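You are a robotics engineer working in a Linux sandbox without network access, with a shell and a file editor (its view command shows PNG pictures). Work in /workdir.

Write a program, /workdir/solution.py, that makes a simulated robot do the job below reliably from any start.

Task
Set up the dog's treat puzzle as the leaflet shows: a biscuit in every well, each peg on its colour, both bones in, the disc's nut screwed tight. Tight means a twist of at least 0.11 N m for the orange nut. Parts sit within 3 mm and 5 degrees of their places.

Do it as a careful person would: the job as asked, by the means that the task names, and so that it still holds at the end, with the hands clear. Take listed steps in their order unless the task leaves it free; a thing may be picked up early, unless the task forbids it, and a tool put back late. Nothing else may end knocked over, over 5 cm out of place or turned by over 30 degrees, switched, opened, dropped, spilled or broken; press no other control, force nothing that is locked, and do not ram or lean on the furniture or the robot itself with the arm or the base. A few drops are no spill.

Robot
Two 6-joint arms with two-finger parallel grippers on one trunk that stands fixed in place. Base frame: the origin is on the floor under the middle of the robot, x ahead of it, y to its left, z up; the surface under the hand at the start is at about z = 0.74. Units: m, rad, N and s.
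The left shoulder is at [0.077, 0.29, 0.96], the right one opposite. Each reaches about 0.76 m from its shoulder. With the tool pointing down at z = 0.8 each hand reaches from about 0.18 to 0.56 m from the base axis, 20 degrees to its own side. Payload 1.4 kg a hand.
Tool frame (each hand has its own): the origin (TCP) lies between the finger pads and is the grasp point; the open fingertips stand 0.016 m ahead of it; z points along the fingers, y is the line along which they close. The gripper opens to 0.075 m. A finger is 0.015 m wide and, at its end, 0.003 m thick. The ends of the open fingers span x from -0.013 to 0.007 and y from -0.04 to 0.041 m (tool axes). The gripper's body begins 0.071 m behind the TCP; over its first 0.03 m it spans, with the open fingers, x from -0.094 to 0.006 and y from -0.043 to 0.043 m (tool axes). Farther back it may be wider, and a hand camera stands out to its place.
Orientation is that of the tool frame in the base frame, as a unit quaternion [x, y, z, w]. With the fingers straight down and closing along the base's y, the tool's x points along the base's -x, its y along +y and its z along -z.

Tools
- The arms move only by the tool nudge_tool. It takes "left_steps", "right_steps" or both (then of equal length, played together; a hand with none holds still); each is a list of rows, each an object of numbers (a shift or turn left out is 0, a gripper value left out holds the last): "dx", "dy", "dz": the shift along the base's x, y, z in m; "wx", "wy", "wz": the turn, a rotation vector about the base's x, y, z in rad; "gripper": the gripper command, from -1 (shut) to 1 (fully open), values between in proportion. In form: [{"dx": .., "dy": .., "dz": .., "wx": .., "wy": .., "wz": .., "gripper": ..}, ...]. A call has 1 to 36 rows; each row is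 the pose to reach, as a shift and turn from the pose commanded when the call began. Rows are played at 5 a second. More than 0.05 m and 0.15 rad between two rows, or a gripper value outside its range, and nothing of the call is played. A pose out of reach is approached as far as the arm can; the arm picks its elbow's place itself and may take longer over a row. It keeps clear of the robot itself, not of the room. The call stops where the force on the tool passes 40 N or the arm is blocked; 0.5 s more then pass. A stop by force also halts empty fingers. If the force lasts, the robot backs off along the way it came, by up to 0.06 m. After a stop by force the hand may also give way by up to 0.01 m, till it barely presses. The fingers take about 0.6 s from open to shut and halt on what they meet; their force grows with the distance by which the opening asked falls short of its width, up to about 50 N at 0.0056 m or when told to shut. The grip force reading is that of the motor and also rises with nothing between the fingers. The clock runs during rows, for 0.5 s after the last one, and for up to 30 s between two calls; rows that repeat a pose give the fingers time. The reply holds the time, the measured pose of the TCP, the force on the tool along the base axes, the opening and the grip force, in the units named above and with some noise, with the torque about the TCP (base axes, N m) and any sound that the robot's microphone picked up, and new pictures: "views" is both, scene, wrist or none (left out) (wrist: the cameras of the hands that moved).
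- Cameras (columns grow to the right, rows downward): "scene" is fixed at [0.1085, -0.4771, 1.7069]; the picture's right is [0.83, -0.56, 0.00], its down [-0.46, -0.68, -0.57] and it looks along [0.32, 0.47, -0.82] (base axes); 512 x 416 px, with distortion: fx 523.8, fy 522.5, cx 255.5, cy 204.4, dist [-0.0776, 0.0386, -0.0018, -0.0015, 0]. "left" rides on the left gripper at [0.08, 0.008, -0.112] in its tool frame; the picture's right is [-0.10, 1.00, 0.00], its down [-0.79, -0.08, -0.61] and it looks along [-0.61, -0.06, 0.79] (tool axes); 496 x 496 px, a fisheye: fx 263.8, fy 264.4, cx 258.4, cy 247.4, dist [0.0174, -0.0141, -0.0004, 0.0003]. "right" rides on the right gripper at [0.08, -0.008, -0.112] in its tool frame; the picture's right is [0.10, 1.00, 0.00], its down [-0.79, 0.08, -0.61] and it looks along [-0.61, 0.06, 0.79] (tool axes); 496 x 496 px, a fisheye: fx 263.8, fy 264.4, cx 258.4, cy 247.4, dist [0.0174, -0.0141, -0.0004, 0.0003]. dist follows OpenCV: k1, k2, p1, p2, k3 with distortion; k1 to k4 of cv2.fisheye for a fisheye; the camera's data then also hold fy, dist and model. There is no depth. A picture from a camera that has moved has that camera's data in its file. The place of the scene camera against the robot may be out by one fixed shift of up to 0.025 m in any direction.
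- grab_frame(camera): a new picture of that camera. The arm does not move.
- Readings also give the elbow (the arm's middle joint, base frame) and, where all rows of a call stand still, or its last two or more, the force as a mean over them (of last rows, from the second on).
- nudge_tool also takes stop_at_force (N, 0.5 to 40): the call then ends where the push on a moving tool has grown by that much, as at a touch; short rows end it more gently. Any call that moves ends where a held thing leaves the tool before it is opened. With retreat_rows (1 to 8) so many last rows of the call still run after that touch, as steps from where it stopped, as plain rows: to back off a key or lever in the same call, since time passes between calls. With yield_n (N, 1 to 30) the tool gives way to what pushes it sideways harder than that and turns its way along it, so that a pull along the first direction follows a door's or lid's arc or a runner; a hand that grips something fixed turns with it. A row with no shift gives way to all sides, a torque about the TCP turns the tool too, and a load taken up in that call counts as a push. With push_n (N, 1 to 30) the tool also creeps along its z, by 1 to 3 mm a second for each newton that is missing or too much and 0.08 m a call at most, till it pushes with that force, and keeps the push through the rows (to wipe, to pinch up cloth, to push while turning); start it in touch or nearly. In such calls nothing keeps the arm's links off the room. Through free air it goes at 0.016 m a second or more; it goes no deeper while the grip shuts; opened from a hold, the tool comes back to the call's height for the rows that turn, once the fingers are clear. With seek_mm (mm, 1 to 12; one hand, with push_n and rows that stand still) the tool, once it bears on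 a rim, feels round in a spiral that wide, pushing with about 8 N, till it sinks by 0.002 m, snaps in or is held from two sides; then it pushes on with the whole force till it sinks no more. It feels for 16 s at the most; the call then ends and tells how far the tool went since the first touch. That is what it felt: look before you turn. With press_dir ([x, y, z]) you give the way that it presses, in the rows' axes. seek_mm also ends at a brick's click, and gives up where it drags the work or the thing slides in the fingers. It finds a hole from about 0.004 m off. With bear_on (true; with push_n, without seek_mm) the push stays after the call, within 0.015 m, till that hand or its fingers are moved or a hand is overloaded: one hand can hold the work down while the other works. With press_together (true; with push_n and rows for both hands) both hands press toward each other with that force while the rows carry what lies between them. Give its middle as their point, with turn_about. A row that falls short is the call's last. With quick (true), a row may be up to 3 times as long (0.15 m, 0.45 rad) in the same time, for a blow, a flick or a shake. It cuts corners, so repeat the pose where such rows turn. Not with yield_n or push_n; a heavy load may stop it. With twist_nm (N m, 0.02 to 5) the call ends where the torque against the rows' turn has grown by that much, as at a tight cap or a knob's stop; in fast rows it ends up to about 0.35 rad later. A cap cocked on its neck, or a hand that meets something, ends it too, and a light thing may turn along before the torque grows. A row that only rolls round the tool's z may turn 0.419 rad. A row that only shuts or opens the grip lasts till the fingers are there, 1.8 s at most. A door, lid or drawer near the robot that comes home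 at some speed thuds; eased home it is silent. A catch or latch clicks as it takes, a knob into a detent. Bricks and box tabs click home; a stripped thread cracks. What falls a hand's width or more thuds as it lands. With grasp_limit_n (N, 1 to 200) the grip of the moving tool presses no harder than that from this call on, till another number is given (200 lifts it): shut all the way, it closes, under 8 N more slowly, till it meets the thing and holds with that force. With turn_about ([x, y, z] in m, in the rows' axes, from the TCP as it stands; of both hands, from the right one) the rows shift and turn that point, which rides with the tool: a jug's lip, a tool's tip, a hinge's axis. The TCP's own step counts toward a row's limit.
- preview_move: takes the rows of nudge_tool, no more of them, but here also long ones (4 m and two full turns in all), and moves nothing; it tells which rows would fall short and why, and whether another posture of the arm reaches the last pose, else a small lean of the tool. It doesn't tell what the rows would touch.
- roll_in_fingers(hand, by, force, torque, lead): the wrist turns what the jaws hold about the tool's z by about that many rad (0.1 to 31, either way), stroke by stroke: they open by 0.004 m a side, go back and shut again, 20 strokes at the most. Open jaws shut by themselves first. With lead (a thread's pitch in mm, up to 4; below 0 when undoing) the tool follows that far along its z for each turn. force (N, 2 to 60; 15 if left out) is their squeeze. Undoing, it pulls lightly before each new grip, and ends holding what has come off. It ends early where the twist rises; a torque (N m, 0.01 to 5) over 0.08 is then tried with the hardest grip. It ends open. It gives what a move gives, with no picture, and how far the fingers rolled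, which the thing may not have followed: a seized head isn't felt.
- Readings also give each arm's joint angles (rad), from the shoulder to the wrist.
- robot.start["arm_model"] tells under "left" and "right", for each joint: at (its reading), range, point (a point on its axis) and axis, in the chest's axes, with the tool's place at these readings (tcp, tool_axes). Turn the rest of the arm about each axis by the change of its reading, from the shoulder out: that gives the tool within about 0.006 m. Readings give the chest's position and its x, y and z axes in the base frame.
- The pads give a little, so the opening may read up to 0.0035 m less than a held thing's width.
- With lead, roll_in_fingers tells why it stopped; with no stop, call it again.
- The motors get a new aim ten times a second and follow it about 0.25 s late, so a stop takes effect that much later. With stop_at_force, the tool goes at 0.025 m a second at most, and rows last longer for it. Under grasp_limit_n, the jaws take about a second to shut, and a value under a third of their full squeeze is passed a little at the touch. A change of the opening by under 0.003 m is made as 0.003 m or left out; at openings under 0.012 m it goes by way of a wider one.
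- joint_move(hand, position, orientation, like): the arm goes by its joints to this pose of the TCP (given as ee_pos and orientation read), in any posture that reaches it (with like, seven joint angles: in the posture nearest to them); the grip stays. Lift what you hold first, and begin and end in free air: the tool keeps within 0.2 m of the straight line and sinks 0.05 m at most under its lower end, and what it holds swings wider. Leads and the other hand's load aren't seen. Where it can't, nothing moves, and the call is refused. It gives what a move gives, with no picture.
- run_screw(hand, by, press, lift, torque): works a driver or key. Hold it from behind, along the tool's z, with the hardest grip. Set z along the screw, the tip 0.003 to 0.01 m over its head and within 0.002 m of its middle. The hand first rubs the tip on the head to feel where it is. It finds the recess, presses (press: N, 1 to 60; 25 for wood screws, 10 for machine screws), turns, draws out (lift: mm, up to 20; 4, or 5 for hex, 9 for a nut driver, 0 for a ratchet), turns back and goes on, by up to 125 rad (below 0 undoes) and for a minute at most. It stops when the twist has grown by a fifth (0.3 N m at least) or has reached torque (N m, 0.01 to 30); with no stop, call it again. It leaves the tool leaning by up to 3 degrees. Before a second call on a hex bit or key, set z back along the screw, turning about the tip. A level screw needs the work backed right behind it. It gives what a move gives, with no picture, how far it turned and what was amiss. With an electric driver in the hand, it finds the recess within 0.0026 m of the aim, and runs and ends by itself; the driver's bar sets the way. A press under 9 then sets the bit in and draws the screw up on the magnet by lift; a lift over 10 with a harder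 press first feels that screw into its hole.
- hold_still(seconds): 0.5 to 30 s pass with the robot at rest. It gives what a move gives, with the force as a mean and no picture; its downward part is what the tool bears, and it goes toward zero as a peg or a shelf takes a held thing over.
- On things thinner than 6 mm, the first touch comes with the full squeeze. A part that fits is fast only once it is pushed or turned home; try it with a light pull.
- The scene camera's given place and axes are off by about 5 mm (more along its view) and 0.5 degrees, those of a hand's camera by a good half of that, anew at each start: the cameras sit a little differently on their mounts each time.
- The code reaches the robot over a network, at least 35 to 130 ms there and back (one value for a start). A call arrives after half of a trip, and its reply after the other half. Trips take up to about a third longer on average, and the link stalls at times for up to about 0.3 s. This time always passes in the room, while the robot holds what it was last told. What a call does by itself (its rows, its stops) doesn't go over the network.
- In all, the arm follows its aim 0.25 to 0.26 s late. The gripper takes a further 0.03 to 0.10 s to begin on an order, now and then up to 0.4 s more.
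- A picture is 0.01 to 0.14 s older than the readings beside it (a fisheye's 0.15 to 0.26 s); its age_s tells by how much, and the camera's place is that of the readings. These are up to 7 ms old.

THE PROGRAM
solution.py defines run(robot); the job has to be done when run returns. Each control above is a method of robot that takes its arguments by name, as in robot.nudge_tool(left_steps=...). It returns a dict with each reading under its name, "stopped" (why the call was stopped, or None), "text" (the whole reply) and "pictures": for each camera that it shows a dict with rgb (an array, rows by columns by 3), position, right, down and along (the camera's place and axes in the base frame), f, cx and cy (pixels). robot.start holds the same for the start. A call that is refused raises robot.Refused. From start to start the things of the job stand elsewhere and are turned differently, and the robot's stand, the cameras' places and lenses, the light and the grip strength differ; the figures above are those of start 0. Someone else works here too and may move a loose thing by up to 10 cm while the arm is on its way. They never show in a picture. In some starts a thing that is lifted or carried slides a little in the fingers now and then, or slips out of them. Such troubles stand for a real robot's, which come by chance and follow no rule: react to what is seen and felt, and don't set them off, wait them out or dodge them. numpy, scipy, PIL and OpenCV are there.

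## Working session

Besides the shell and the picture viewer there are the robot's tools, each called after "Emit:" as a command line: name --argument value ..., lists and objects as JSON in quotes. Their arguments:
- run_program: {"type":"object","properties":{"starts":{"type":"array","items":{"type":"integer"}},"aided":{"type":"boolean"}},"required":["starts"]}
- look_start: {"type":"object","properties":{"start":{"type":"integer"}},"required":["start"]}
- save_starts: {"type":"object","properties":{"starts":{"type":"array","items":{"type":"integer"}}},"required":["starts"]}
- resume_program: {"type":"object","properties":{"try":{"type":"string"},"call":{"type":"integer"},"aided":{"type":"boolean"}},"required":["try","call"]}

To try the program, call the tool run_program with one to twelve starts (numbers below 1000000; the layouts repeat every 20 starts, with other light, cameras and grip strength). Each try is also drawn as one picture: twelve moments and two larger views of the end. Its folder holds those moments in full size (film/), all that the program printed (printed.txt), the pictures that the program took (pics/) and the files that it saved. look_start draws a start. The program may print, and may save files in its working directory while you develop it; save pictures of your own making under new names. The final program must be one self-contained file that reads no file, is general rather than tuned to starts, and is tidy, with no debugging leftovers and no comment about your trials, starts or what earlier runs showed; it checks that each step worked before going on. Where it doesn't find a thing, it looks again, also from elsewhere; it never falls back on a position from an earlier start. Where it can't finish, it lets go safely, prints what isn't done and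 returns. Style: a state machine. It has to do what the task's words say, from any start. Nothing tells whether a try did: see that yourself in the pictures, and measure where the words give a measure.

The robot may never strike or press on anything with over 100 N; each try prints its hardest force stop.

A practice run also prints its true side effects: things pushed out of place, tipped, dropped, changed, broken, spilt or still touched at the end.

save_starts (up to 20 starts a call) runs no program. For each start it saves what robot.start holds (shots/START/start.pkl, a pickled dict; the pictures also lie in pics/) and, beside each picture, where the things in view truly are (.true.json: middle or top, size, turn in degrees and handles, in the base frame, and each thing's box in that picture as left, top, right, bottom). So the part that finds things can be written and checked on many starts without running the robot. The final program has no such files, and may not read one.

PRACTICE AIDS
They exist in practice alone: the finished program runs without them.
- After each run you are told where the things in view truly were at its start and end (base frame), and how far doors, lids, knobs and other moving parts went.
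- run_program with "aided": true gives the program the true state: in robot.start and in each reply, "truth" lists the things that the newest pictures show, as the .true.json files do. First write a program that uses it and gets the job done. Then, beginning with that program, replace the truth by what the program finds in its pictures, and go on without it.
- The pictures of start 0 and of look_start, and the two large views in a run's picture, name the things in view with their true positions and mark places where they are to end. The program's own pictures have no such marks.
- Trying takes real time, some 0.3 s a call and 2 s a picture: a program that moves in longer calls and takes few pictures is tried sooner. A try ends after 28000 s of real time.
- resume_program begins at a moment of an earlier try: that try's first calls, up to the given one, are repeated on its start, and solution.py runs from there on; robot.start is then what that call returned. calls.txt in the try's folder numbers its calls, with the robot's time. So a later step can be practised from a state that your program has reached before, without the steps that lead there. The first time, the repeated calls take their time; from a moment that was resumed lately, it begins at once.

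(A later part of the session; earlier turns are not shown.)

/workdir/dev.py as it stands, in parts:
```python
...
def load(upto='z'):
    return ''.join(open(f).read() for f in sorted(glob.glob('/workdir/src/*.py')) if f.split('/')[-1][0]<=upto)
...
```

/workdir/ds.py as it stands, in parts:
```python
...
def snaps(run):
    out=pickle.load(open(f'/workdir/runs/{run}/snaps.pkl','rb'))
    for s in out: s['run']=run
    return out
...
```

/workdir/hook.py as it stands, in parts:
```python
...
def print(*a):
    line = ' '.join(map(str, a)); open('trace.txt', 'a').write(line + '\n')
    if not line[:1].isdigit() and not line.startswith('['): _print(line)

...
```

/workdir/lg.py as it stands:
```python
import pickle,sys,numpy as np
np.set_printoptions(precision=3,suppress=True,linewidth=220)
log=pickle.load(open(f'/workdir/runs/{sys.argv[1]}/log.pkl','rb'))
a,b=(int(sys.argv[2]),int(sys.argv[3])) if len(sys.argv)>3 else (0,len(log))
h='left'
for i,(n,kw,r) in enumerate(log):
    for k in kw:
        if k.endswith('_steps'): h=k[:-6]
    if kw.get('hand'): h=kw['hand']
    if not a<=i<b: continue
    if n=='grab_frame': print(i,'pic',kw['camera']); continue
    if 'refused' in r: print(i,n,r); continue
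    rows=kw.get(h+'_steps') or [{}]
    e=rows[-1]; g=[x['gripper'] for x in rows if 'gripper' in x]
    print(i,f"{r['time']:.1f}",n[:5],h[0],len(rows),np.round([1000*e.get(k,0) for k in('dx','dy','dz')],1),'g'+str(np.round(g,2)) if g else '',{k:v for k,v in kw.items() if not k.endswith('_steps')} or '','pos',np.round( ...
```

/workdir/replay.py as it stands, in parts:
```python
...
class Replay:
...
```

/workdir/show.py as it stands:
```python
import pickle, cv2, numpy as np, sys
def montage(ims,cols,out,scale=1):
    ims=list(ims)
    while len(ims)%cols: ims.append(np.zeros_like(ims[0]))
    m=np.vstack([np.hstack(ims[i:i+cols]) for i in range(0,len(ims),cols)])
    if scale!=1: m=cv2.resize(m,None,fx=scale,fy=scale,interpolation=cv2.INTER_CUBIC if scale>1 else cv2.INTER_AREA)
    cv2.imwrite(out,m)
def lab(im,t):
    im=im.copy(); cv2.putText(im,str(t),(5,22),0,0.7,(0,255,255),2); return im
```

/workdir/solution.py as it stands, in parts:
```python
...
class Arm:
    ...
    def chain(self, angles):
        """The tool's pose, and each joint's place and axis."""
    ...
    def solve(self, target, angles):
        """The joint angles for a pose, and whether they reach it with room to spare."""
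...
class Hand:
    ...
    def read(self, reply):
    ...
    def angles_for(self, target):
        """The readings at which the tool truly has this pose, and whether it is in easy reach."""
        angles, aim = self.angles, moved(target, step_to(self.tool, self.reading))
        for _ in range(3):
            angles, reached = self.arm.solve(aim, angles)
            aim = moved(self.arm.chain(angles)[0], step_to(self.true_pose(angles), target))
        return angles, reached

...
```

Emit:
run_program --starts '[9,10,11,12]'

```text
start 9: the program ran to its end; ended at 1319 s after 794 calls; force stops 0; side effects: none; picture: runs/023_start9/film.png
truly, at the start (base frame, m): treat puzzle base middle [0.53, 0.085, 0.779], turned -90.0 degrees; dog biscuit middle [0.44, -0.187, 0.757], turned -168.0 degrees; dog biscuit middle [0.452, -0.242, 0.757], turned -128.0 degrees; dog biscuit middle [0.464, -0.297, 0.757], turned -88.0 degrees; dog biscuit middle [0.493, -0.179, 0.757], turned -48.0 degrees; dog biscuit middle [0.504, -0.234, 0.757], turned -8.0 degrees; dog biscuit middle [0.516, -0.289, 0.757], turned 32.0 degrees; dog biscuit middle [0.545, -0.171, 0.757], turned 72.0 degrees; dog biscuit middle [0.557, -0.226, 0.757], turned 112.0 degrees; dog biscuit middle [0.569, -0.281, 0.757], turned 152.0 degrees; red peg middle [0.462, 0.369, 0.769], turned -167.0 degrees; yellow peg middle [0.447, 0.434, 0.769], turned -167.0 degrees; blue peg middle [0.476, 0.305, 0.769], turned -167.0 degrees; bone lid middle [0.635, -0.142, 0.76], turned -78.0 degrees; bone lid middle [0.651, -0.215, 0.76], turned -78.0 degrees; green disc middle [0.608, 0.403, 0.761], turned -137.0 degrees
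truly, at the end (base frame, m): treat puzzle base middle [0.53, 0.085, 0.779], turned -90.0 degrees; red peg middle [0.463, 0.196, 0.792], turned 170.0 degrees; yellow peg middle [0.53, 0.195, 0.792], turned 162.0 degrees; blue peg middle [0.598, 0.194, 0.792], turned -178.0 degrees; bone lid middle [0.582, -0.024, 0.783], turned -90.0 degrees; bone lid middle [0.478, -0.024, 0.783], turned -90.0 degrees; green disc middle [0.529, 0.085, 0.79], turned -89.0 degrees; orange nut middle [0.53, 0.085, 0.814], turned -57.0 degrees; grey peg board middle [0.564, 0.393, 0.744], turned -77.0 degrees; grey biscuit board middle [0.565, -0.22, 0.744], turned -78.0 degrees
None state  [] CALIBRATE

start 10: the program ran to its end; ended at 1371 s after 790 calls; force stops 0; side effects: none; picture: runs/023_start10/film.png
truly, at the start (base frame, m): treat puzzle base middle [0.53, 0.085, 0.779], turned -90.0 degrees; dog biscuit middle [0.439, -0.212, 0.757], turned -174.0 degrees; dog biscuit middle [0.445, -0.268, 0.757], turned -134.0 degrees; dog biscuit middle [0.451, -0.323, 0.757], turned -94.0 degrees; dog biscuit middle [0.492, -0.209, 0.757], turned -54.0 degrees; dog biscuit middle [0.498, -0.265, 0.757], turned -14.0 degrees; dog biscuit middle [0.504, -0.32, 0.757], turned 26.0 degrees; dog biscuit middle [0.545, -0.206, 0.757], turned 66.0 degrees; dog biscuit middle [0.551, -0.262, 0.757], turned 106.0 degrees; dog biscuit middle [0.557, -0.318, 0.757], turned 146.0 degrees; red peg middle [0.462, 0.368, 0.769], turned -168.0 degrees; yellow peg middle [0.449, 0.433, 0.769], turned -168.0 degrees; blue peg middle [0.476, 0.303, 0.769], turned -168.0 degrees; bone lid middle [0.638, -0.186, 0.76], turned -84.0 degrees; bone lid middle [0.646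, -0.261, 0.76], turned -84.0 degrees; green disc middle [0.609, 0.399, 0.761], turned -138.0 degrees
truly, at the end (base frame, m): treat puzzle base middle [0.53, 0.085, 0.779], turned -90.0 degrees; red peg middle [0.462, 0.194, 0.792], turned 169.0 degrees; yellow peg middle [0.531, 0.194, 0.792], turned 161.0 degrees; blue peg middle [0.599, 0.195, 0.792], turned -180.0 degrees; bone lid middle [0.581, -0.026, 0.783], turned -90.0 degrees; bone lid middle [0.477, -0.025, 0.783], turned -90.0 degrees; green disc middle [0.53, 0.085, 0.79], turned -91.0 degrees; orange nut middle [0.53, 0.085, 0.814], turned -57.0 degrees; grey peg board middle [0.565, 0.39, 0.744], turned -78.0 degrees; grey biscuit board middle [0.56, -0.257, 0.744], turned -84.0 degrees
None state  [] CALIBRATE

start 11: the program ran to its end; ended at 1500 s after 903 calls; force stops 2, the hardest at 40 N; side effects: none; picture: runs/023_start11/film.png
truly, at the start (base frame, m): treat puzzle base middle [0.53, 0.085, 0.779], turned -90.0 degrees; dog biscuit middle [0.436, -0.209, 0.757], turned -163.0 degrees; dog biscuit middle [0.452, -0.263, 0.757], turned -123.0 degrees; dog biscuit middle [0.468, -0.316, 0.757], turned -83.0 degrees; dog biscuit middle [0.488, -0.197, 0.757], turned -43.0 degrees; dog biscuit middle [0.504, -0.251, 0.757], turned -3.0 degrees; dog biscuit middle [0.52, -0.304, 0.757], turned 37.0 degrees; dog biscuit middle [0.539, -0.185, 0.757], turned 77.0 degrees; dog biscuit middle [0.555, -0.238, 0.757], turned 117.0 degrees; dog biscuit middle [0.571, -0.292, 0.757], turned 157.0 degrees; red peg middle [0.458, 0.409, 0.769], turned -176.0 degrees; yellow peg middle [0.454, 0.474, 0.769], turned -176.0 degrees; blue peg middle [0.462, 0.343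, 0.769], turned -176.0 degrees; bone lid middle [0.627, -0.148, 0.76], turned -73.0 degrees; bone lid middle [0.648, -0.22, 0.76], turned -73.0 degrees; green disc middle [0.608, 0.418, 0.761], turned -146.0 degrees
truly, at the end (base frame, m): treat puzzle base middle [0.529, 0.082, 0.779], turned -90.0 degrees; red peg middle [0.461, 0.191, 0.792], turned 154.0 degrees; yellow peg middle [0.53, 0.191, 0.792], turned 147.0 degrees; blue peg middle [0.598, 0.191, 0.792], turned 166.0 degrees; bone lid middle [0.581, -0.028, 0.783], turned -90.0 degrees; bone lid middle [0.477, -0.029, 0.783], turned -90.0 degrees; green disc middle [0.53, 0.082, 0.79], turned -91.0 degrees; orange nut middle [0.529, 0.082, 0.814], turned -51.0 degrees; grey peg board middle [0.563, 0.415, 0.744], turned -86.0 degrees; grey biscuit board middle [0.563, -0.232, 0.744], turned -73.0 degrees
None state  [] CALIBRATE
Setback at both bones in: stopped in row 3 (right hand): the force on the tool passed its limit at 40 N (the readings are from after the stop); the commanded pose is now the measured one

start 12: the program ran to its end; ended at 1483 s after 820 calls; force stops 0; side effects: none; picture: runs/023_start12/film.png
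truly, at the start (base frame, m): treat puzzle base middle [0.53, 0.085, 0.779], turned -90.0 degrees; dog biscuit middle [0.434, -0.215, 0.757], turned -168.0 degrees; dog biscuit middle [0.445, -0.27, 0.757], turned -128.0 degrees; dog biscuit middle [0.457, -0.325, 0.757], turned -88.0 degrees; dog biscuit middle [0.486, -0.207, 0.757], turned -48.0 degrees; dog biscuit middle [0.498, -0.262, 0.757], turned -8.0 degrees; dog biscuit middle [0.509, -0.317, 0.757], turned 32.0 degrees; dog biscuit middle [0.539, -0.199, 0.757], turned 72.0 degrees; dog biscuit middle [0.55, -0.254, 0.757], turned 112.0 degrees; dog biscuit middle [0.562, -0.308, 0.757], turned 152.0 degrees; red peg middle [0.464, 0.394, 0.769], turned -168.0 degrees; yellow peg middle [0.45, 0.458, 0.769], turned -168.0 degrees; blue peg middle [0.479, 0.329, 0.769], turned -168.0 degrees; bone lid middle [0.629, -0.17, 0.76], turned -78.0 degrees; bone lid middle [0.644, -0.243, 0.76], turned -78.0 degrees; green disc middle [0.611, 0.426, 0.761], turned -138.0 degrees
truly, at the end (base frame, m): treat puzzle base middle [0.53, 0.085, 0.779], turned -90.0 degrees; red peg middle [0.463, 0.196, 0.792], turned 165.0 degrees; yellow peg middle [0.53, 0.194, 0.792], turned 158.0 degrees; blue peg middle [0.598, 0.195, 0.792], turned 178.0 degrees; bone lid middle [0.583, -0.025, 0.783], turned -90.0 degrees; bone lid middle [0.478, -0.024, 0.783], turned -90.0 degrees; green disc middle [0.531, 0.085, 0.79], turned -90.0 degrees; orange nut middle [0.53, 0.085, 0.814], turned -52.0 degrees; grey peg board middle [0.567, 0.416, 0.744], turned -78.0 degrees; grey biscuit board middle [0.558, -0.248, 0.744], turned -78.0 degrees
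None state  [] CALIBRATE
```

```bash
cd /workdir; grep -v -e state -e fits runs/023_start11/trace.txt | grep -B22 -A16 Setback | cut -c1-150
```

```text
755 load red peg [5.3, -0.2, 41.4] 0.27
755 sink red peg [-0.2, 0.3, 1.5, 3.2, -3.5, -1.2] [-0.27, -0.2, 2.4]
761 sits red peg [-0.6, 0.2, -0.3, 0.5, -1.0, -3.0] (1.0, 47)
761 plan bone [644.8, -147.2, 747.4] right [16.0, 28.0, -16.0]
769 settle  [-1.8, -0.7, -2.6, -5.0, 4.3, -3.8] 4
772 take bone [-3.5, -2.5, -9.3, -2.1, -3.8, -10.6] 0.89
774 settle  [0.1, -0.4, -0.1, -0.4, 2.4, 1.2] 2
776 take bone [0.1, -1.0, 0.5, -2.3, -0.5, 0.5] 0.83
776 settle  [0.1, -1.0, 0.5, -2.3, -0.5, 0.5] 0
777 width bone [13.5]
780 load bone [9.1, 0.3, 27.0] 0.47
783 load bone [9.2, 0.1, 26.7] 1.19
787 load bone [9.2, 0.2, 27.0] 0.63
787 bring bone [-1.3, -1.6, -2.1, -0.1, 10.9, -6.0] [1.2 3.2 3.6]
791 load bone [9.2, 0.1, 27.0] 0.21
791 bring bone [0.7, -0.1, -2.4, 2.3, -2.8, 2.5] [0.1 1.8 1.8]
795 load bone [9.3, 0.1, 27.2] 0.56
795 sink bone [-0.3, -0.2, 0.2, 0.8, -9.7, 0.9] [-0.06, 0.2, 1.0]
801 sits bone [0.1, 0.0, -0.4, -2.5, 0.4, -4.6] (0.99, 149)
801 plan bone [657.0, -220.4, 749.7] right [17.0, 26.0, -17.0]
806 settle  [0.6, -1.1, -2.0, 2.4, -1.6, 4.4] 2
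809 take bone [3.9, -1.6, -4.5, 0.8, 26.9, 10.4] 0.86
Setback at both bones in: stopped in row 3 (right hand): the force on the tool passed its limit at 40 N (the readings are from after the stop); the co
826 sits bone [] None
829 sits bone [] None
832 sits bone [] None
835 sits bone [] None
835 plan bone [661.0, -225.8, 748.6] right [18.0, 28.0, -18.0]
842 settle  [1.1, -0.5, -2.6, -0.6, -8.3, 2.6] 4
845 take bone [0.5, 0.1, -7.4, -3.0, -0.9, 3.5] 0.94
851 settle  [1.9, 0.2, -0.8, 0.3, -8.7, 1.2] 5
853 take bone [2.5, 0.5, 0.0, 5.1, -11.0, 2.4] 0.96
855 settle  [1.2, -0.2, -1.4, 1.2, -6.2, 0.9] 2
856 width bone [13.3]
859 load bone [8.9, 0.1, 30.3] 0.87
862 load bone [8.9, 0.1, 30.1] 0.25
866 load bone [9.0, 0.1, 30.3] 0.32
866 bring bone [1.0, -1.3, -6.4, 1.0, -5.5, -4.0] [-3.9 -0.  -8. ]
870 load bone [9.0, 0.1, 30.4] 0.32
```

```bash
cd /workdir && python3 lg.py 023_start11 800 826 q | cut -c1-330; python3 - <<'E'
import pickle
L=pickle.load(open('/workdir/runs/023_start11/log.pkl','rb'))
for i in range(809,816):
    if L[i][0]=='nudge_tool': print(i,L[i][1],'\n',L[i][2]['text'][:900],'\n')
E
cat vp.py
```

```text
800 pic right
801 1361.4 nudge r 10 [  67.7 -203.6  -58.2] g[0.12]  pos [ 651.6 -219.9  811. ] F [9.8, 1.0, -0.8] Tz 0.08 w 0.0425 0.0 ('q', [0.108, 1.138, 0.0, 0.801, 0.656, 1.457, -0.073]) 
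802 1362.4 hold_ r 1 [0 0 0]  {'seconds': 0.5} pos [ 649.9 -221.4  807.8] F [1.61, 0.04, 0.02] Tz 0.03 w 0.0425 0.0 ('q', [0.106, 1.14, 0.0, 0.808, 0.656, 1.456, -0.073]) 
803 pic right
804 1364.2 nudge r 4 [-1.   2.9  1.2]   pos [ 650.3 -219.9  816.6] F [-1.5, -1.9, 0.6] Tz 0.01 w 0.0425 0.0 ('q', [0.11, 1.138, 0.0, 0.775, 0.693, 1.466, -0.066]) 
805 1365.7 nudge r 4 [-2.4  4.  -3. ]   pos [ 646.5 -214.3  812.8] F [-2.5, 0.3, 0.1] Tz -0.01 w 0.0425 0.1 ('q', [0.124, 1.157, 0.0, 0.744, 0.726, 1.475, -0.063]) 
806 1367.2 nudge r 5 [ -0.8   0.5 -27.3]   pos [ 647.5 -213.6  786.8] F [0.0, -0.3, 0.3] Tz 0.01 w 0.0425 0.2 ('q', [0.124, 1.194, 0.0, 0.775, 0.66, 1.475, -0.063]) 
807 1368.3 hold_ r 1 [0 0 0]  {'seconds': 0.5} pos [ 647.5 -213.6  786.8] F [0.03, -0.23, 0.28] Tz 0.01 w 0.0425 0.0 ('q', [0.124, 1.194, 0.0, 0.775, 0.66, 1.475, -0.063]) 
808 pic right
809 1370.8 nudge r 8 [13.7  1.4 -0.4]   pos [ 683.7 -210.3  824.1] F [-16.0, -1.4, 6.4] Tz 0.05 w 0.0425 0.3 ('q', [0.122, 1.314, 0.0, 0.426, 0.785, 1.473, -0.072]) 
810 1371.9 nudge r 4 [-5.7 -3.2 -4.7]   pos [ 686.7 -209.6  830.3] F [-19.8, -2.3, 0.9] Tz -0.01 w 0.0425 0.2 ('q', [0.129, 1.253, 0.0, 0.534, 0.705, 1.497, -0.089]) stopped in row 3 (right hand): the force on the tool passed its limit at 40 N (the reading
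811 1373.0 nudge r 2 [0. 0. 0.]   pos [ 655.8 -213.4  772.8] F [-33.99, -4.09, -2.8] Tz -0.02 w 0.0425 0.0 ('q', [0.131, 1.314, 0.0, 0.585, 0.749, 1.499, -0.089]) stopped in row 2 (right hand): the force on the tool passed its limit at 40 N (the reading
812 1374.2 nudge r 2 [0. 0. 0.] g[0.67]  pos [ 655.4 -213.4  774.3] F [7.89, 1.17, -1.35] Tz -0.02 w 0.0625 0.1 ('q', [0.131, 1.309, 0.0, 0.588, 0.75, 1.496, -0.089]) 
813 1376.1 nudge r 6 [-22.7  -0.7  32.9]   pos [ 639.1 -213.9  819.5] F [5.4, 0.4, 0.5] Tz 0.04 w 0.0625 0.1 ('q', [0.134, 1.145, 0.0, 0.731, 0.782, 1.503, -0.087]) 
814 1378.0 nudge r 6 [-0.6  1.5 94.1]   pos [ 635.9 -213.2  913. ] F [-5.0, -0.6, -1.6] Tz 0.03 w 0.0625 0.0 ('q', [0.136, 1.014, 0.0, 0.635, 0.937, 1.545, 0.073]) 
815 1379.1 hold_ r 1 [0 0 0]  {'seconds': 0.5} pos [ 636.  -213.2  913.3] F [-4.06, -0.49, -1.4] Tz 0.03 w 0.0625 0.1 ('q', [0.136, 1.014, 0.0, 0.635, 0.937, 1.545, 0.073]) 
816 pic right
817 1382.5 nudge r 11 [ -5.   -3.6 -19.7]   pos [ 631.9 -216.   895.4] F [-5.8, 0.8, -1.5] Tz -0.03 w 0.0625 0.0 ('q', [0.04, 1.04, 0.0, 0.679, 0.958, 1.016, -0.777]) 
818 1383.6 hold_ r 1 [0 0 0]  {'seconds': 0.5} pos [ 631.9 -216.1  895.7] F [-2.68, 0.27, -0.31] Tz -0.04 w 0.0625 0.1 ('q', [0.04, 1.04, 0.0, 0.679, 0.956, 1.018, -0.777]) 
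819 pic right
820 1388.5 nudge r 19 [ 8.8  0.6 -2.1]   pos [ 634.8 -217.3  883.9] F [-5.1, -1.7, -2.9] Tz 0.0 w 0.0625 0.0 ('q', [0.229, 1.054, 0.0, 0.684, 0.958, 2.079, 0.93]) 
821 1389.6 hold_ r 1 [0 0 0]  {'seconds': 0.5} pos [ 639.7 -215.9  891.8] F [-2.75, -1.11, -0.57] Tz 0.0 w 0.0625 0.1 ('q', [0.23, 1.056, 0.0, 0.658, 0.962, 2.079, 0.93]) 
822 pic right
823 1393.5 nudge r 15 [-174.2  202.   -18.6]   pos [468.2 -14.6 870. ] F [-0.4, 0.1, -0.6] Tz -0.02 w 0.0625 0.0 ('q', [0.592, 0.607, 0.0, 1.524, 0.463, 1.546, 0.119]) 
824 1394.6 hold_ r 1 [0 0 0]  {'seconds': 0.5} pos [468.2 -14.5 870. ] F [-0.14, -0.45, -0.17] Tz 0.02 w 0.0625 0.0 ('q', [0.592, 0.607, 0.0, 1.524, 0.464, 1.546, 0.119]) 
825 pic right
809 {'right_steps': [{'dx': 0.0011443305909824009, 'dy': 0.00011443229817478806, 'dz': -3.6648354597490496e-05, 'wx': -0.00017628036816498376, 'wy': 0.0024510602777368974, 'wz': 0.0005712619714282785}, {'dx': 0.0034329917729470916, 'dy': 0.00034329689452439194, 'dz': -0.00010994506379247149, 'wx': -0.0005288411044949713, 'wy': 0.007353180833210638, 'wz': 0.0017137859142847779}, {'dx': 0.005721652954911893, 'dy': 0.0005721614908739681, 'dz': -0.00018324177298745248, 'wx': -0.0008814018408249441, 'wy': 0.012255301388684385, 'wz': 0.002856309857141304}, {'dx': 0.008010314136876584, 'dy': 0.0008010260872235442, 'dz': -0.0002565384821825445, 'wx': -0.0012339625771549158, 'wy': 0.0171574219441582, 'wz': 0.003998833799997849}, {'dx': 0.010298975318841386, 'dy': 0.0010298906835731203, 'dz': -0.0003298351913775255, 'wx': -0.0015865233134849123, 'wy': 0.02205954249963191, 'wz': 0.005141357742854372}, {'dx': 0.012587636500806076, 'dy': 0.0012587552799227242, 'dz': -0.0004031319005725065, 'wx': -0.0019390840498148749, 'wy': 0.02696166305510568, 'wz': 0.0062838816857108595}, {'dx':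 0.013731967091788477, 'dy': 0.0013731875780975122, 'dz': -0.00043978025516999697, 'wx': -0.002115364417979875, 'wy': 0.029412723332842526, 'wz': 0.006855143657139127}, {'dx': 0.013731967091788477, 'dy': 0.0013731875780975122, 'dz': -0.00043978025516999697, 'wx': -0.002115364417979875, 'wy': 0.029412723332842526, 'wz': 0.006855143657139127}]} 
 time: 1370.8
left_ee_pos: [0.2977, 0.4407, 0.9553]
left_orientation: [-0.271, 0.963, 0.005, 0.01]
left_ft_force: [-1.4, -0.3, -0.1]
left_torque: [0.0, -0.03, 0.02]
left_width: 0.0564
left_grasp_force: 0.1
left_joint angles: [-0.534, 0.168, 0.0, 1.738, 1.215, 1.576, 0.014]
left_elbow: [0.1149, 0.333, 1.2199]
right_ee_pos: [0.6837, -0.2103, 0.8241]
right_orientation: [-0.107, 0.946, 0.054, 0.302]
right_ft_force: [-16.0, -1.4, 6.4]
right_torque: [-0.17, 0.05, 0.05]
right_width: 0.0425
right_grasp_force: 0.3
right_joint angles: [0.122, 1.314, 0.0, 0.426, 0.785, 1.473, -0.072]
right_elbow: [0.3328, -0.2659, 1.0268]
right joints allow a turn about the tool's z of: [0.0, -1.92]
chest position: [-0.0, 0.0001, 0.9601]
chest axes: [[1.0, 0.0, 0.0001], [0.0, 1.0, -0.0001], [-0.0001, 0.0001, 1.0]] 

810 {'right_steps': [{'dx': -0.0014174795092233294, 'dy': -0.0007952960780017726, 'dz': -0.0011732360191358815, 'wx': -0.0015698840847150738, 'wy': 0.006348636059297112, 'wz': 0.00026376817371558716}, {'dx': -0.004252438527669766, 'dy': -0.00238588823400529, 'dz': -0.0035197080574078665, 'wx': -0.004709652254145216, 'wy': 0.019045908177891334, 'wz': 0.0007913045211466895}, {'dx': -0.005669918036893096, 'dy': -0.0031811843120070626, 'dz': -0.004692944076543748, 'wx': -0.0062795363388603136, 'wy': 0.02539454423718851, 'wz': 0.0010550726948622311}, {'dx': -0.005669918036893096, 'dy': -0.0031811843120070626, 'dz': -0.004692944076543748, 'wx': -0.0062795363388603136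, 'wy': 0.02539454423718851, 'wz': 0.0010550726948622311}]} 
 time: 1371.9
left_ee_pos: [0.2982, 0.4403, 0.9554]
left_orientation: [-0.271, 0.963, 0.004, 0.011]
left_ft_force: [0.1, -0.1, -0.6]
left_torque: [-0.03, 0.0, 0.0]
left_width: 0.0564
left_grasp_force: 0.0
left_joint angles: [-0.534, 0.168, 0.0, 1.738, 1.213, 1.574, 0.016]
left_elbow: [0.115, 0.332, 1.2202]
right_ee_pos: [0.6867, -0.2096, 0.8303]
right_orientation: [-0.115, 0.94, 0.042, 0.318]
right_ft_force: [-19.8, -2.3, 0.9]
right_torque: [-0.08, -0.01, -0.01]
right_width: 0.0425
right_grasp_force: 0.2
right_joint angles: [0.129, 1.253, 0.0, 0.534, 0.705, 1.497, -0.089]
right_elbow: [0.329, -0.265, 1.042]
right joints allow a turn about the tool's z of: [2.094, -1.92]
chest position: [-0.0, 0.0, 0.9601]
chest axes: [[1.0, -0.0001, 0.0001], [0.0001, 1.0, 0.0], [-0.0001, 0.0, 1.0]]
stops so far: 1, the hardest at 40 N
stopped in row 3 (right hand): the force on the tool passed its limit a 

811 {'right_steps': [{'dx': 0.0, 'dy': 0.0, 'dz': 0.0, 'wx': 0.0, 'wy': 0.0, 'wz': 0.0}, {'dx': 0.0, 'dy': 0.0, 'dz': 0.0, 'wx': 0.0, 'wy': 0.0, 'wz': 0.0}]} 
 time: 1373.0
left_ee_pos: [0.2981, 0.4402, 0.9554]
left_orientation: [-0.271, 0.963, 0.005, 0.011]
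left_ft_force: [-0.8, -0.6, 0.0]
left_mean force: [0.19, 0.06, -0.15]
left_torque: [0.0, 0.0, 0.02]
left_width: 0.0564
left_grasp_force: 0.0
left_joint angles: [-0.532, 0.168, 0.0, 1.738, 1.213, 1.574, 0.016]
left_elbow: [0.115, 0.332, 1.2202]
right_ee_pos: [0.6558, -0.2134, 0.7728]
right_orientation: [-0.115, 0.962, 0.039, 0.244]
right_ft_force: [8.5, 1.0, -0.7]
right_mean force: [-33.99, -4.09, -2.8]
right_torque: [-0.01, 0.06, -0.02]
right_width: 0.0425
right_grasp_force: 0.0
right_joint angles: [0.131, 1.314, 0.0, 0.585, 0.749, 1.499, -0.089]
right_elbow: [0.3328, -0.2641, 1.027]
right joints allow a turn about the tool's z of: [2.094, -1.92]
chest position: [0.0001, 0.0, 0.9601]
chest axes: [[1.0, 0.0, 0.0], [0.0, 1.0, 0.0], [0.0, 0.0, 1.0]]
stops so far: 2, the hardest at 40 N
stopped 

812 {'right_steps': [{'dx': 0.0, 'dy': 0.0, 'dz': 0.0, 'wx': 0.0, 'wy': 0.0, 'wz': 0.0, 'gripper': 0.6666666666666667}, {'dx': 0.0, 'dy': 0.0, 'dz': 0.0, 'wx': 0.0, 'wy': 0.0, 'wz': 0.0}]} 
 time: 1374.2
left_ee_pos: [0.2981, 0.4403, 0.9554]
left_orientation: [-0.271, 0.963, 0.005, 0.011]
left_ft_force: [0.3, 0.6, -0.2]
left_mean force: [-0.13, -0.07, 0.05]
left_torque: [-0.01, 0.02, -0.01]
left_width: 0.0564
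left_grasp_force: 0.1
left_joint angles: [-0.532, 0.168, 0.0, 1.738, 1.213, 1.574, 0.016]
left_elbow: [0.115, 0.332, 1.2202]
right_ee_pos: [0.6554, -0.2134, 0.7743]
right_orientation: [-0.115, 0.962, 0.041, 0.244]
right_ft_force: [7.9, 1.7, -1.0]
right_mean force: [7.89, 1.17, -1.35]
right_torque: [-0.01, 0.05, -0.02]
right_width: 0.0625
right_grasp_force: 0.1
right_joint angles: [0.131, 1.309, 0.0, 0.588, 0.75, 1.496, -0.089]
right_elbow: [0.3328, -0.2641, 1.0278]
right joints allow a turn about the tool's z of: [2.094, -1.92]
chest position: [0.0001, 0.0, 0.9601]
chest axes: [[1.0, 0.0, 0.0], [0.0, 1.0, 0.0], [0.0, 0.0, 1.0]]
stops so far: 2, the hardest at 40 N 

813 {'right_steps': [{'dx': -0.0028318854478134314, 'dy': -8.889329250968969e-05, 'dz': 0.00411212833146668, 'wx': -0.0016092999751269222, 'wy': 0.004503119169404796, 'wz': -1.8232565558051648e-05}, {'dx': -0.008495656343440183, 'dy': -0.0002666798775290691, 'dz': 0.012336384994400151, 'wx': -0.004827899925380796, 'wy': 0.013509357508214396, 'wz': -5.4697696674130076e-05}, {'dx': -0.014159427239067046, 'dy': -0.0004444664625484762, 'dz': 0.020560641657333623, 'wx': -0.008046499875634648, 'wy': 0.022515595847023964, 'wz': -9.116282779013819e-05}, {'dx': -0.019823198134693798, 'dy': -0.0006222530475678556, 'dz': 0.028784898320267094, 'wx': -0.011265099825888487, 'wy': 0.0315218341858335, 'wz': -0.00012762795890620084}, {'dx': -0.02265508358250723, 'dy': -0.0007111463400775453, 'dz': 0.032897026651733774, 'wx': -0.012874399801015412, 'wy': 0.03602495335523837, 'wz': -0.00014586052446420526}, {'dx': -0.02265508358250723, 'dy': -0.0007111463400775453, 'dz': 0.032897026651733774, 'wx': -0.012874399801015412, 'wy': 0.03602495335523837, 'wz': -0.00014586052446420526}]} 
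 time: 1376.1
left_ee_pos: [0.2981, 0.4403, 0.9554]
left_orientation: [-0.271, 0.963, 0.005, 0.011]
left_ft_force: [-0.9, 0.1, 0.1]
left_torque: [-0.01, 0.01, -0.01]
left_width: 0.0564
left_grasp_force: 0.0
left_joint angles: [-0.532, 0.168, 0.0, 1.738, 1.213, 1.574, 0.016]
left_elbow: [0.115, 0.332, 1.2202]
right_ee_pos: [0.6391, -0.2139, 0.8195]
right_orientation: [-0.116, 0.963, 0.039, 0.239]
right_ft_force: [5.4, 0.4, 0.5]
right_torque: [0.05, 0.05, 0.04]
right_width: 0.0625
right_grasp_force: 0.1
right_joint angles: [0.134, 1.145, 0.0, 0.731, 0.782, 1.503, -0.087]
right_elbow: [0.318, -0.265, 1.069]
right joints allow a turn about the tool's z of: [2.094, -1.92]
chest position: [0.0001, 0.0, 0.9601]
chest axes: [[1.0, 0.0, 0.0], [0.0, 1.0, 0.0], [0.0, 0.0, 1.0]]
stops so far: 2, the hardest at 40 N 

814 {'right_steps': [{'dx': -8.020448781398404e-05, 'dy': 0.00018609457985876987, 'dz': 0.01176260815827912, 'wx': 0.0066670104470028255, 'wy': -0.007229291915262744, 'wz': -0.020417506182783512}, {'dx': -0.0002406134634418411, 'dy': 0.0005582837395762541, 'dz': 0.03528782447483736, 'wx': 0.020001031341008463, 'wy': -0.02168787574578802, 'wz': -0.061252518548350496}, {'dx': -0.00040102243906980917, 'dy': 0.0009304728992937383, 'dz': 0.05881304079139538, 'wx': 0.033335052235014095, 'wy': -0.036146459576313385, 'wz': -0.10208753091391744}, {'dx': -0.0005614314146976662, 'dy': 0.0013026620590112226, 'dz': 0.08233825710795362, 'wx': 0.046669073129019724, 'wy': -0.050605043406838725, 'wz': -0.14292254327948442}, {'dx': -0.0006416359025116503, 'dy': 0.0014887566388699924, 'dz': 0.09410086526623274, 'wx': 0.05333608357602253, 'wy': -0.0578343353221014, 'wz': -0.16334004946226793}, {'dx': -0.0006416359025116503, 'dy': 0.0014887566388699924, 'dz': 0.09410086526623274, 'wx': 0.05333608357602253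, 'wy': -0.0578343353221014, 'wz': -0.16334004946226793}]} 
 time: 1378.0
left_ee_pos: [0.2981, 0.4403, 0.9554]
left_orientation: [-0.271, 0.963, 0.005, 0.011]
left_ft_force: [0.7, 0.0, -0.2]
left_torque: [0.0, 0.0, -0.01]
left_width: 0.0564
left_grasp_force: 0.1
left_joint angles: [-0.532, 0.168, 0.0, 1.738, 1.213, 1.574, 0.016]
left_elbow: [0.115, 0.332, 1.2202]
right_ee_pos: [0.6359, -0.2132, 0.913]
right_orientation: [-0.034, 0.961, 0.041, 0.271]
right_ft_force: [-5.0, -0.6, -1.6]
right_torque: [-0.01, -0.01, 0.03]
right_width: 0.0625
right_grasp_force: 0.0
right_joint angles: [0.136, 1.014, 0.0, 0.635, 0.937, 1.545, 0.073]
right_elbow: [0.3019, -0.2671, 1.1001]
right joints allow a turn about the tool's z of: [1.92, -2.094]
chest position: [0.0001, 0.0, 0.9601]
chest axes: [[1.0, 0.0, 0.0], [0.0, 1.0, 0.0], [0.0, 0.0, 1.0]]
stops so far: 2, the hardest at 40 N 

# vp.py run half cols call...: crops of the pictures near these calls
import sys
from show import *
from replay import *
R=Replay(sys.argv[1]); h=int(sys.argv[2]); ims=[]
for i in map(int,sys.argv[4:]):
    for j in (i-1,i,i-2,i+1,i+2,i+3):
        if j<len(R.log) and R.log[j][0]=='grab_frame':
            im=cv2.imread(list(R.log[j][2]['pictures'].values())[0]['file'])
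            if h: im=im[225-h:225+h,258-h:258+h]
            ims.append(lab(cv2.resize((255*(im/255)**0.75).astype(np.uint8)[::-1,::-1],(320,320),interpolation=cv2.INTER_CUBIC),j)); break
montage(ims,int(sys.argv[3]),'tmp/a.png')
```

```bash
cd /workdir && cat > u14.py <<'E'
import pickle,numpy as np,glob
rows=[]
for f in sorted(glob.glob('runs/02*/log.pkl')):
    L=pickle.load(open(f,'rb'))
    for i in range(1,len(L)-1):
        if L[i][0]=='nudge_tool' and L[i+1][0]=='hold_still' and 'refused' not in L[i][2]:
            s='left' if 'left_steps' in L[i][1] else 'right'; a,b=L[i][2],L[i+1][2]
            rows.append((a[s+'_joint angles'][3],np.linalg.norm(np.subtract(a[s+'_ee_pos'],b[s+'_ee_pos']))*1000,np.linalg.norm(a[s+'_ft_force']),s=='left',int(f.split('start')[1].split('/')[0]),i,a[s+'_joint angles'][1],a[s+'_joint angles'][4]))
r=np.array(rows); np.set_printoptions(suppress=True,precision=2,linewidth=160)
e=[0,.6,.65,.7,.75,.8,.85,.9,1,1.2,1.5,3]
for a,b in zip(e,e[1:]):
    m=(r[:,0]>=a)&(r[:,0]<b)
    if m.any(): print(a,b,m.sum(),'move',np.percentile(r[m,1],[50,90,99,100]),'F',np.percentile(r[m,2],[50,90,100]))
print(r[np.argsort(-r[:,1])[:25]])
E
python3 u14.py; python3 - <<'E'
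import pickle,numpy as np
np.set_printoptions(suppress=True,precision=1,linewidth=160)
S=pickle.load(open('/workdir/runs/023_start11/snaps.pkl','rb'))
for s in S:
    if 760<s['call']<860: print(s['call'],s['board_fit'],s['tool'][:3,3]*1000,(s['camera'][:3,3]-s['before'][:3,3])*1000,[(r['by'],r['name'],r['seen'],r['guess'][:3,3]*1000,r['pose'][:3,3]*1000) for r in s['refits']])
print([(s['call'],(s['board'][:2,3]*1000).round(1).tolist()) for s in S[10::5]])
E
```

```text
0 0.6 18 move [0.12 0.76 1.3  1.33] F [2.86 7.16 8.8 ]
0.6 0.65 94 move [0.14 0.85 2.9  3.75] F [2.56 8.33 9.87]
0.65 0.7 115 move [0.14 0.79 2.63 9.4 ] F [2.69 6.56 9.7 ]
0.7 0.75 99 move [0.14 0.82 3.84 5.66] F [2.27 6.59 9.8 ]
0.75 0.8 119 move [0.14 0.95 3.37 5.18] F [2.37 8.23 9.76]
0.8 0.85 177 move [0.1  0.81 3.3  4.33] F [1.7  6.67 9.88]
0.85 0.9 234 move [0.1  0.7  2.32 4.14] F [1.92 6.53 9.91]
0.9 1 239 move [0.1  0.71 2.53 4.08] F [1.81 6.02 8.64]
1 1.2 155 move [0.1  0.59 2.36 3.3 ] F [1.57 4.61 7.99]
1.2 1.5 287 move [0.1  0.59 1.53 1.82] F [ 1.58  4.23 11.45]
1.5 3 786 move [0.1  0.52 1.45 3.37] F [1.29 3.39 6.45]
[[  0.68   9.4    6.11   0.    11.   820.     1.05   0.96]
 [  0.72   5.66   7.82   0.     8.   463.     1.22   0.64]
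 [  0.75   5.18   1.93   1.     5.   208.     1.04   1.24]
 [  0.83   4.33   1.69   0.     3.   862.     1.13   0.71]
 [  0.89   4.14   9.08   0.     3.   915.     1.08   0.68]
 [  0.97   4.08   1.53   0.     3.   859.     1.1    0.56]
 [  0.8    3.92   9.88   0.    11.   801.     1.14   0.66]
 [  0.74   3.8    6.58   1.     5.   765.     1.02   0.96]
 [  0.64   3.75   4.06   0.     8.    53.     1.07   1.1 ]
 [  0.78   3.44   9.     1.     5.   147.     1.     0.94]
 [  1.59   3.37   1.37   1.     3.   752.     0.68   0.71]
 [  1.01   3.3    1.51   0.    10.   716.     1.07   0.53]
 [  1.06   3.11   3.09   0.    12.   725.     1.04   0.5 ]
 [  0.85   3.1    8.     0.    11.   242.     1.07   0.61]
 [  0.76   3.04   0.79   0.    12.   775.     1.18   0.74]
 [  0.63   2.84   8.5    1.     4.   731.     1.17   1.29]
 [  0.66   2.76   3.14   0.     8.   970.     1.13   0.84]
 [  0.96   2.66   4.13   0.     3.   918.     1.07   0.61]
 [  0.91   2.55   8.56   1.    10.   629.     1.02   0.81]
 [  0.87   2.54   7.04   0.     3.   950.     1.17   0.59]
 [  0.76   2.53   0.75   0.     5.    89.     1.08   0.77]
 [  0.96   2.49   1.46   1.     2.   264.     1.02   0.83]
 [  0.85   2.35   3.51   0.     4.   836.     1.14   0.65]
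 [  0.76   2.34   7.82   1.     1.   437.     1.07   1.11]
 [  0.88   2.26   6.47   0.    12.   740.     1.11   0.66]]
764 (0.9219858156028369, 130) [ 642.8 -154.7  802.8] [0.4 1.2 1.3] [('take_stock', 'bone', True, array([ 644.8, -147.2,  747.4]), array([ 634.7, -146.5,  750.4])), ('take_stock', 'bone', True, array([ 654.3, -218.7,  749.9]), array([ 657. , -220.4,  749.7]))]
771 (0.9337349397590361, 155) [ 630.7 -146.4  787.6] [-0.3  0.5  0.1] [('close_in', 'bone', True, array([ 634.7, -146.5,  750.4]), array([ 633.7, -147.1,  751. ]))]
775 (0.8757763975155279, 141) [ 626.8 -148.1  778.1] [-0.3  0.5 -0.3] [('close_in', 'bone', True, array([ 633.7, -147.1,  751. ]), array([ 633.6, -147.3,  751.3]))]
779 (0.9602272727272727, 169) [ 627.8 -147.2  802.6] [ 0.3 -0.1 -0.1] []
782 (0.9386281588447654, 260) [585.1 -24.7 828.4] [-1.6  0.5  0.1] []
786 (0.9448818897637795, 240) [583.3 -25.8 815. ] [-0.2  0.3 -0.2] []
790 (0.9409448818897638, 239) [581.2 -27.3 815.2] [-0.1  0.1 -0. ] []
794 (0.8987854251012146, 222) [582.  -27.2 802.9] [-0.1  0.1  0.4] []
800 (0.9517241379310345, 276) [588.5 -27.5 862.8] [0.6 0.2 0.3] []
803 (0.9722222222222222, 35) [ 651.7 -223.4  802.3] [-1.3 -1.2 -2.1] [('take_stock', 'bone', True, array([ 657. , -220.4,  749.7]), array([ 654.3, -218.6,  751.3]))]
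808 (0.9655172413793104, 28) [ 649.  -218.6  781.8] [-0. -0. -0.] [('close_in', 'bone', True, array([ 654.3, -218.6,  751.3]), array([ 658. , -218.5,  749.8]))]
816 (0.7647058823529411, 52) [ 635.  -218.8  906.4] [0.  0.  0.2] [('take_stock', 'bone', True, array([ 658. , -218.5,  749.8]), array([ 659.3, -224.2,  749.2]))]
819 (0.8604651162790697, 222) [ 635.8 -214.8  888.5] [0.9 1.3 0.2] [('take_stock', 'bone', True, array([ 659.3, -224.2,  749.2]), array([ 659. , -220.5,  748.9]))]
822 (0.0, 0) [ 637.1 -221.5  887.6] [3.2 1.1 5.4] [('take_stock', 'bone', True, array([ 659. , -220.5,  748.9]), array([ 661. , -225.8,  748.6]))]
825 (0.9285714285714286, 325) [480.5 -27.6 863.3] [-0.2 -0.2 -0.1] []
828 (0.9614243323442137, 324) [477.4 -23.4 866.4] [ 0.   0.2 -0.5] []
831 (0.9126984126984127, 345) [478.7 -27.7 867.6] [-0.4  0.3 -0.1] []
834 (0.8469656992084432, 321) [477.1 -25.6 882.2] [ 0.3  0.1 -0.4] []
837 (0.9767441860465116, 42) [ 650.3 -225.3  812.8] [-0.1 -0.   0. ] [('take_stock', 'bone', True, array([ 661. , -225.8,  748.6]), array([ 659.2, -222.8,  750. ]))]
844 (0.0, 0) [ 651.7 -224.8  785. ] [-0.  -0.  -0.1] [('close_in', 'bone', True, array([ 659.2, -222.8,  750. ]), array([ 658.6, -222.8,  750.3]))]
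852 (0.0, 0) [ 650.3 -224.9  778.4] [-0. -0.  0.] [('close_in', 'bone', True, array([ 658.6, -222.8,  750.3]), array([ 659.2, -222.4,  751.2]))]
858 (1.0, 44) [ 649.9 -223.7  807.1] [0.  0.  0.1] []
[(40, [537.4, 90.9]), (55, [534.1, 87.8]), (71, [533.7, 85.8]), (94, [533.1, 84.9]), (115, [533.0, 85.0]), (137, [532.8, 84.8]), (160, [533.2, 85.0]), (181, [533.3, 84.8]), (205, [533.3, 84.8]), (225, [533.5, 84.8]), (248, [533.7, 84.9]), (271, [533.8, 85.0]), (293, [534.4, 85.2]), (314, [534.5, 85.2]), (337, [534.6, 85.2]), (361, [534.5, 85.2]), (382, [534.6, 85.2]), (401, [534.7, 85.1]), (422, [534.7, 84.0]), (454, [534.5, 83.8]), (475, [534.5, 83.8]), (497, [534.5, 83.3]), (522, [534.5, 83.2]), (608, [534.3, 83.3]), (662, [534.1, 83.2]), (681, [534.4, 83.1]), (704, [534.7, 83.2]), (725, [534.6, 82.9]), (747, [534.9, 83.0]), (771, [535.2, 83.4]), (790, [535.0, 83.0]), (816, [534.7, 82.8]), (831, [535.0, 82.3]), (858, [535.0, 82.3]), (877, [534.7, 82.0]), (896, [535.3, 82.1])]
```

```bash
cd /workdir && export OMP_NUM_THREADS=1 OPENBLAS_NUM_THREADS=1 && cat > u15.py <<'E'
import sys,os,pickle
from replay import *
import numpy as np
np.set_printoptions(suppress=True,precision=3,linewidth=160)
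run=sys.argv[1]
g={'__name__':'s'}; exec(compile(open(f'/workdir/runs/{run}/solution.py').read(),'solution.py','exec'),g)
g['trace']=lambda *a:None
R=Replay(run,int(sys.argv[2])); R.env=g
job=g['Job'](R)
try: job.run()
except End as e: print('END',e)
h=job.worker.hand
print('faults',h.faults*1000); print('angles',h.angles,'lag',h.lag*1000)
print('cmd angles',h.arm.solve(h.command,h.angles))
t=h.tool
for d in (0,2,4,6,8,10,12):
    a,ok=h.angles_for(g['pose'](t[:3,3]+[d*.001,0,0],t[:3,:3])); print(d,a,ok,(h.arm.chain(a)[0][:3,3]-h.reading[:3,3])*1000)
pickle.dump((job.scene.calibration.values,h.angles,h.slack),open('tmp/cal.pkl','wb'))
E
time python3 u15.py 023_start11 808; grep -v -e state -e fits -e load runs/023_start11/trace.txt | sed -n '/plan disc/,/stroke/p' | cut -c1-130
```

```text
END end
faults [  0.806   7.164  27.007  47.685  31.318 -84.22    0.      0.19    0.379   4.846   7.696  -0.     -2.12   -0.465  -0.033  -0.118  -0.452  -0.334   4.183
  -1.082  -0.635   0.284 -15.89    0.037   1.238  -0.743  -3.163   0.607  -0.056  -1.688   2.659   1.479   0.498  -1.673  -0.102  -0.991  -5.168  -0.682
   0.423   0.096   0.384   0.279  -0.217  -0.099   0.234]
angles [ 0.124  1.194  0.776  0.661  1.475 -0.063] lag [-2.069  3.923 -3.079 -8.976  9.345 -2.482]
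cmd angles (array([ 0.13 ,  1.19 ,  0.805,  0.641,  1.483, -0.062]), True)
0 [ 0.124  1.194  0.776  0.661  1.475 -0.063] True [0. 0. 0.]
2 [ 0.123  1.213  0.736  0.68   1.475 -0.063] True [2.603 0.076 0.114]
4 [ 0.123  1.236  0.69   0.703  1.475 -0.064] True [5.433 0.183 0.26 ]
6 [ 0.123  1.266  0.631  0.733  1.474 -0.064] True [8.67  0.345 0.463]
8 [ 0.122  1.311  0.539  0.78   1.474 -0.065] True [12.766  0.623  0.785]
10 [ 0.122  1.479  0.195  0.954  1.474 -0.065] False [18.775  1.173  1.383]
12 [ 0.121  1.515  0.123  0.99   1.474 -0.065] False [18.151  0.846  1.143]
379 plan disc [611.0, 418.1, 751.0] left [12.0, 20.0, -36.0]
384 settle  [1.0, -0.8, 2.7, -1.7, -3.1, -5.0] 1
387 take disc [1.1, -0.8, 1.8, -3.0, 0.4, -5.2] 0.94
387 settle  [1.1, -0.8, 1.8, -3.0, 0.4, -5.2] 0
388 width disc [31.5]
398 bring disc [1.1, -1.4, 2.9, -15.3, 0.2, 3.5] [-0.2 -0.1 -4.1]
402 bring disc [1.5, 0.4, 1.6, -0.2, -7.2, -0.6] [ 0.8 -1.4 -1.5]
406 bring disc [0.3, 0.9, 0.7, 0.6, -4.8, -0.5] [ 1.6 -1.1 -0.7]
411 sink disc [-0.0, -0.2, 0.0, 3.1, 5.5, -3.1] [-0.81, 0.28, 2.06]
417 sits disc [0.1, 0.1, -0.1, -0.6, -5.0, 2.3] (0.92, 337)
420 align disc [] 91.85 0.89
425 settle  [-1.2, 0.6, -2.0, 7.3, 6.3, -7.1] 2
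428 take disc [-1.6, 0.4, -1.6, 5.3, 1.7, -5.1] 0.79
429 settle  [-1.3, 0.2, -0.7, 5.2, 0.9, -5.4] 1
430 width disc [30.6]
437 align disc [] -2.62 0.91
440 settle  [-1.2, 1.3, -1.8, 3.4, 1.3, 8.2] 0
443 take disc [-2.5, 2.2, -2.6, 6.0, 6.8, 9.3] 0.85
447 settle  [0.2, 0.5, -0.0, -0.2, -0.2, -0.8] 4
448 width disc [30.9]
455 align disc [] -0.67 0.91
455 plan nut [674.8, -276.8, 748.8] right [2.0, 30.0, 42.0]
461 settle  [1.3, -0.8, 4.6, -0.0, -1.7, -1.2] 2
464 take nut [-1.0, -2.2, -7.2, 2.0, 11.6, -1.7] 0.95
467 settle  [-0.3, -0.5, 0.3, 2.7, 4.4, -2.1] 3
469 take nut [-0.4, -0.3, 0.4, 6.8, -1.2, -1.9] 0.88
469 settle  [-0.4, -0.3, 0.4, 6.8, -1.2, -1.9] 0
470 width nut [33.3]
482 plan nut [370.0, 5.9, 743.4] left [-43.0, 16.0, 69.0]
487 settle  [1.4, -1.4, -0.9, 8.2, -7.5, -9.3] 1
490 take nut [1.1, 0.5, -2.8, 9.0, -7.4, -4.9] 0.95
491 settle  [1.2, 0.3, -1.6, 8.2, -8.5, -5.1] 1
492 width nut [32.6]
502 bring nut [2.2, 0.2, -1.1, -1.1, -5.5, 1.8] [-1.   0.7 -0.3]
506 bring nut [1.2, 0.3, 1.3, -1.0, -8.5, 2.2] [ 1.   0.9 -1.3]
510 bring nut [-0.2, 0.2, -0.8, 1.9, 1.9, -4.8] [ 1.6  1.  -0.6]
513 sink nut [-0.2, -0.1, 0.5, 5.6, -6.0, -4.8] [3.33, -1.74, 2.46]
514 nut on nut [0.4, 0.6, -1.3, -2.3, 0.6, 4.7] [1.0, -0.5, 4.8]
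516 pull nut [0.0, -0.1, 1.5, 3.4, 5.4, 2.7] [3.6, -1.5, -1.1]
525 settle  [-1.1, -0.2, -0.6, 2.7, 3.7, -2.7] 2
528 take nut [2.3, -0.5, 4.5, -2.5, -9.4, -2.0] 0.89
531 settle  [-0.8, -0.0, -0.8, -2.3, 3.2, -1.3] 3
532 width nut [32.8]
533 stroke nut [32.5] 0 0.02 0.03 [-3.14, 0.5, 0.18] 
real	2m59.273s
user	2m56.091s
sys	0m0.471s
```

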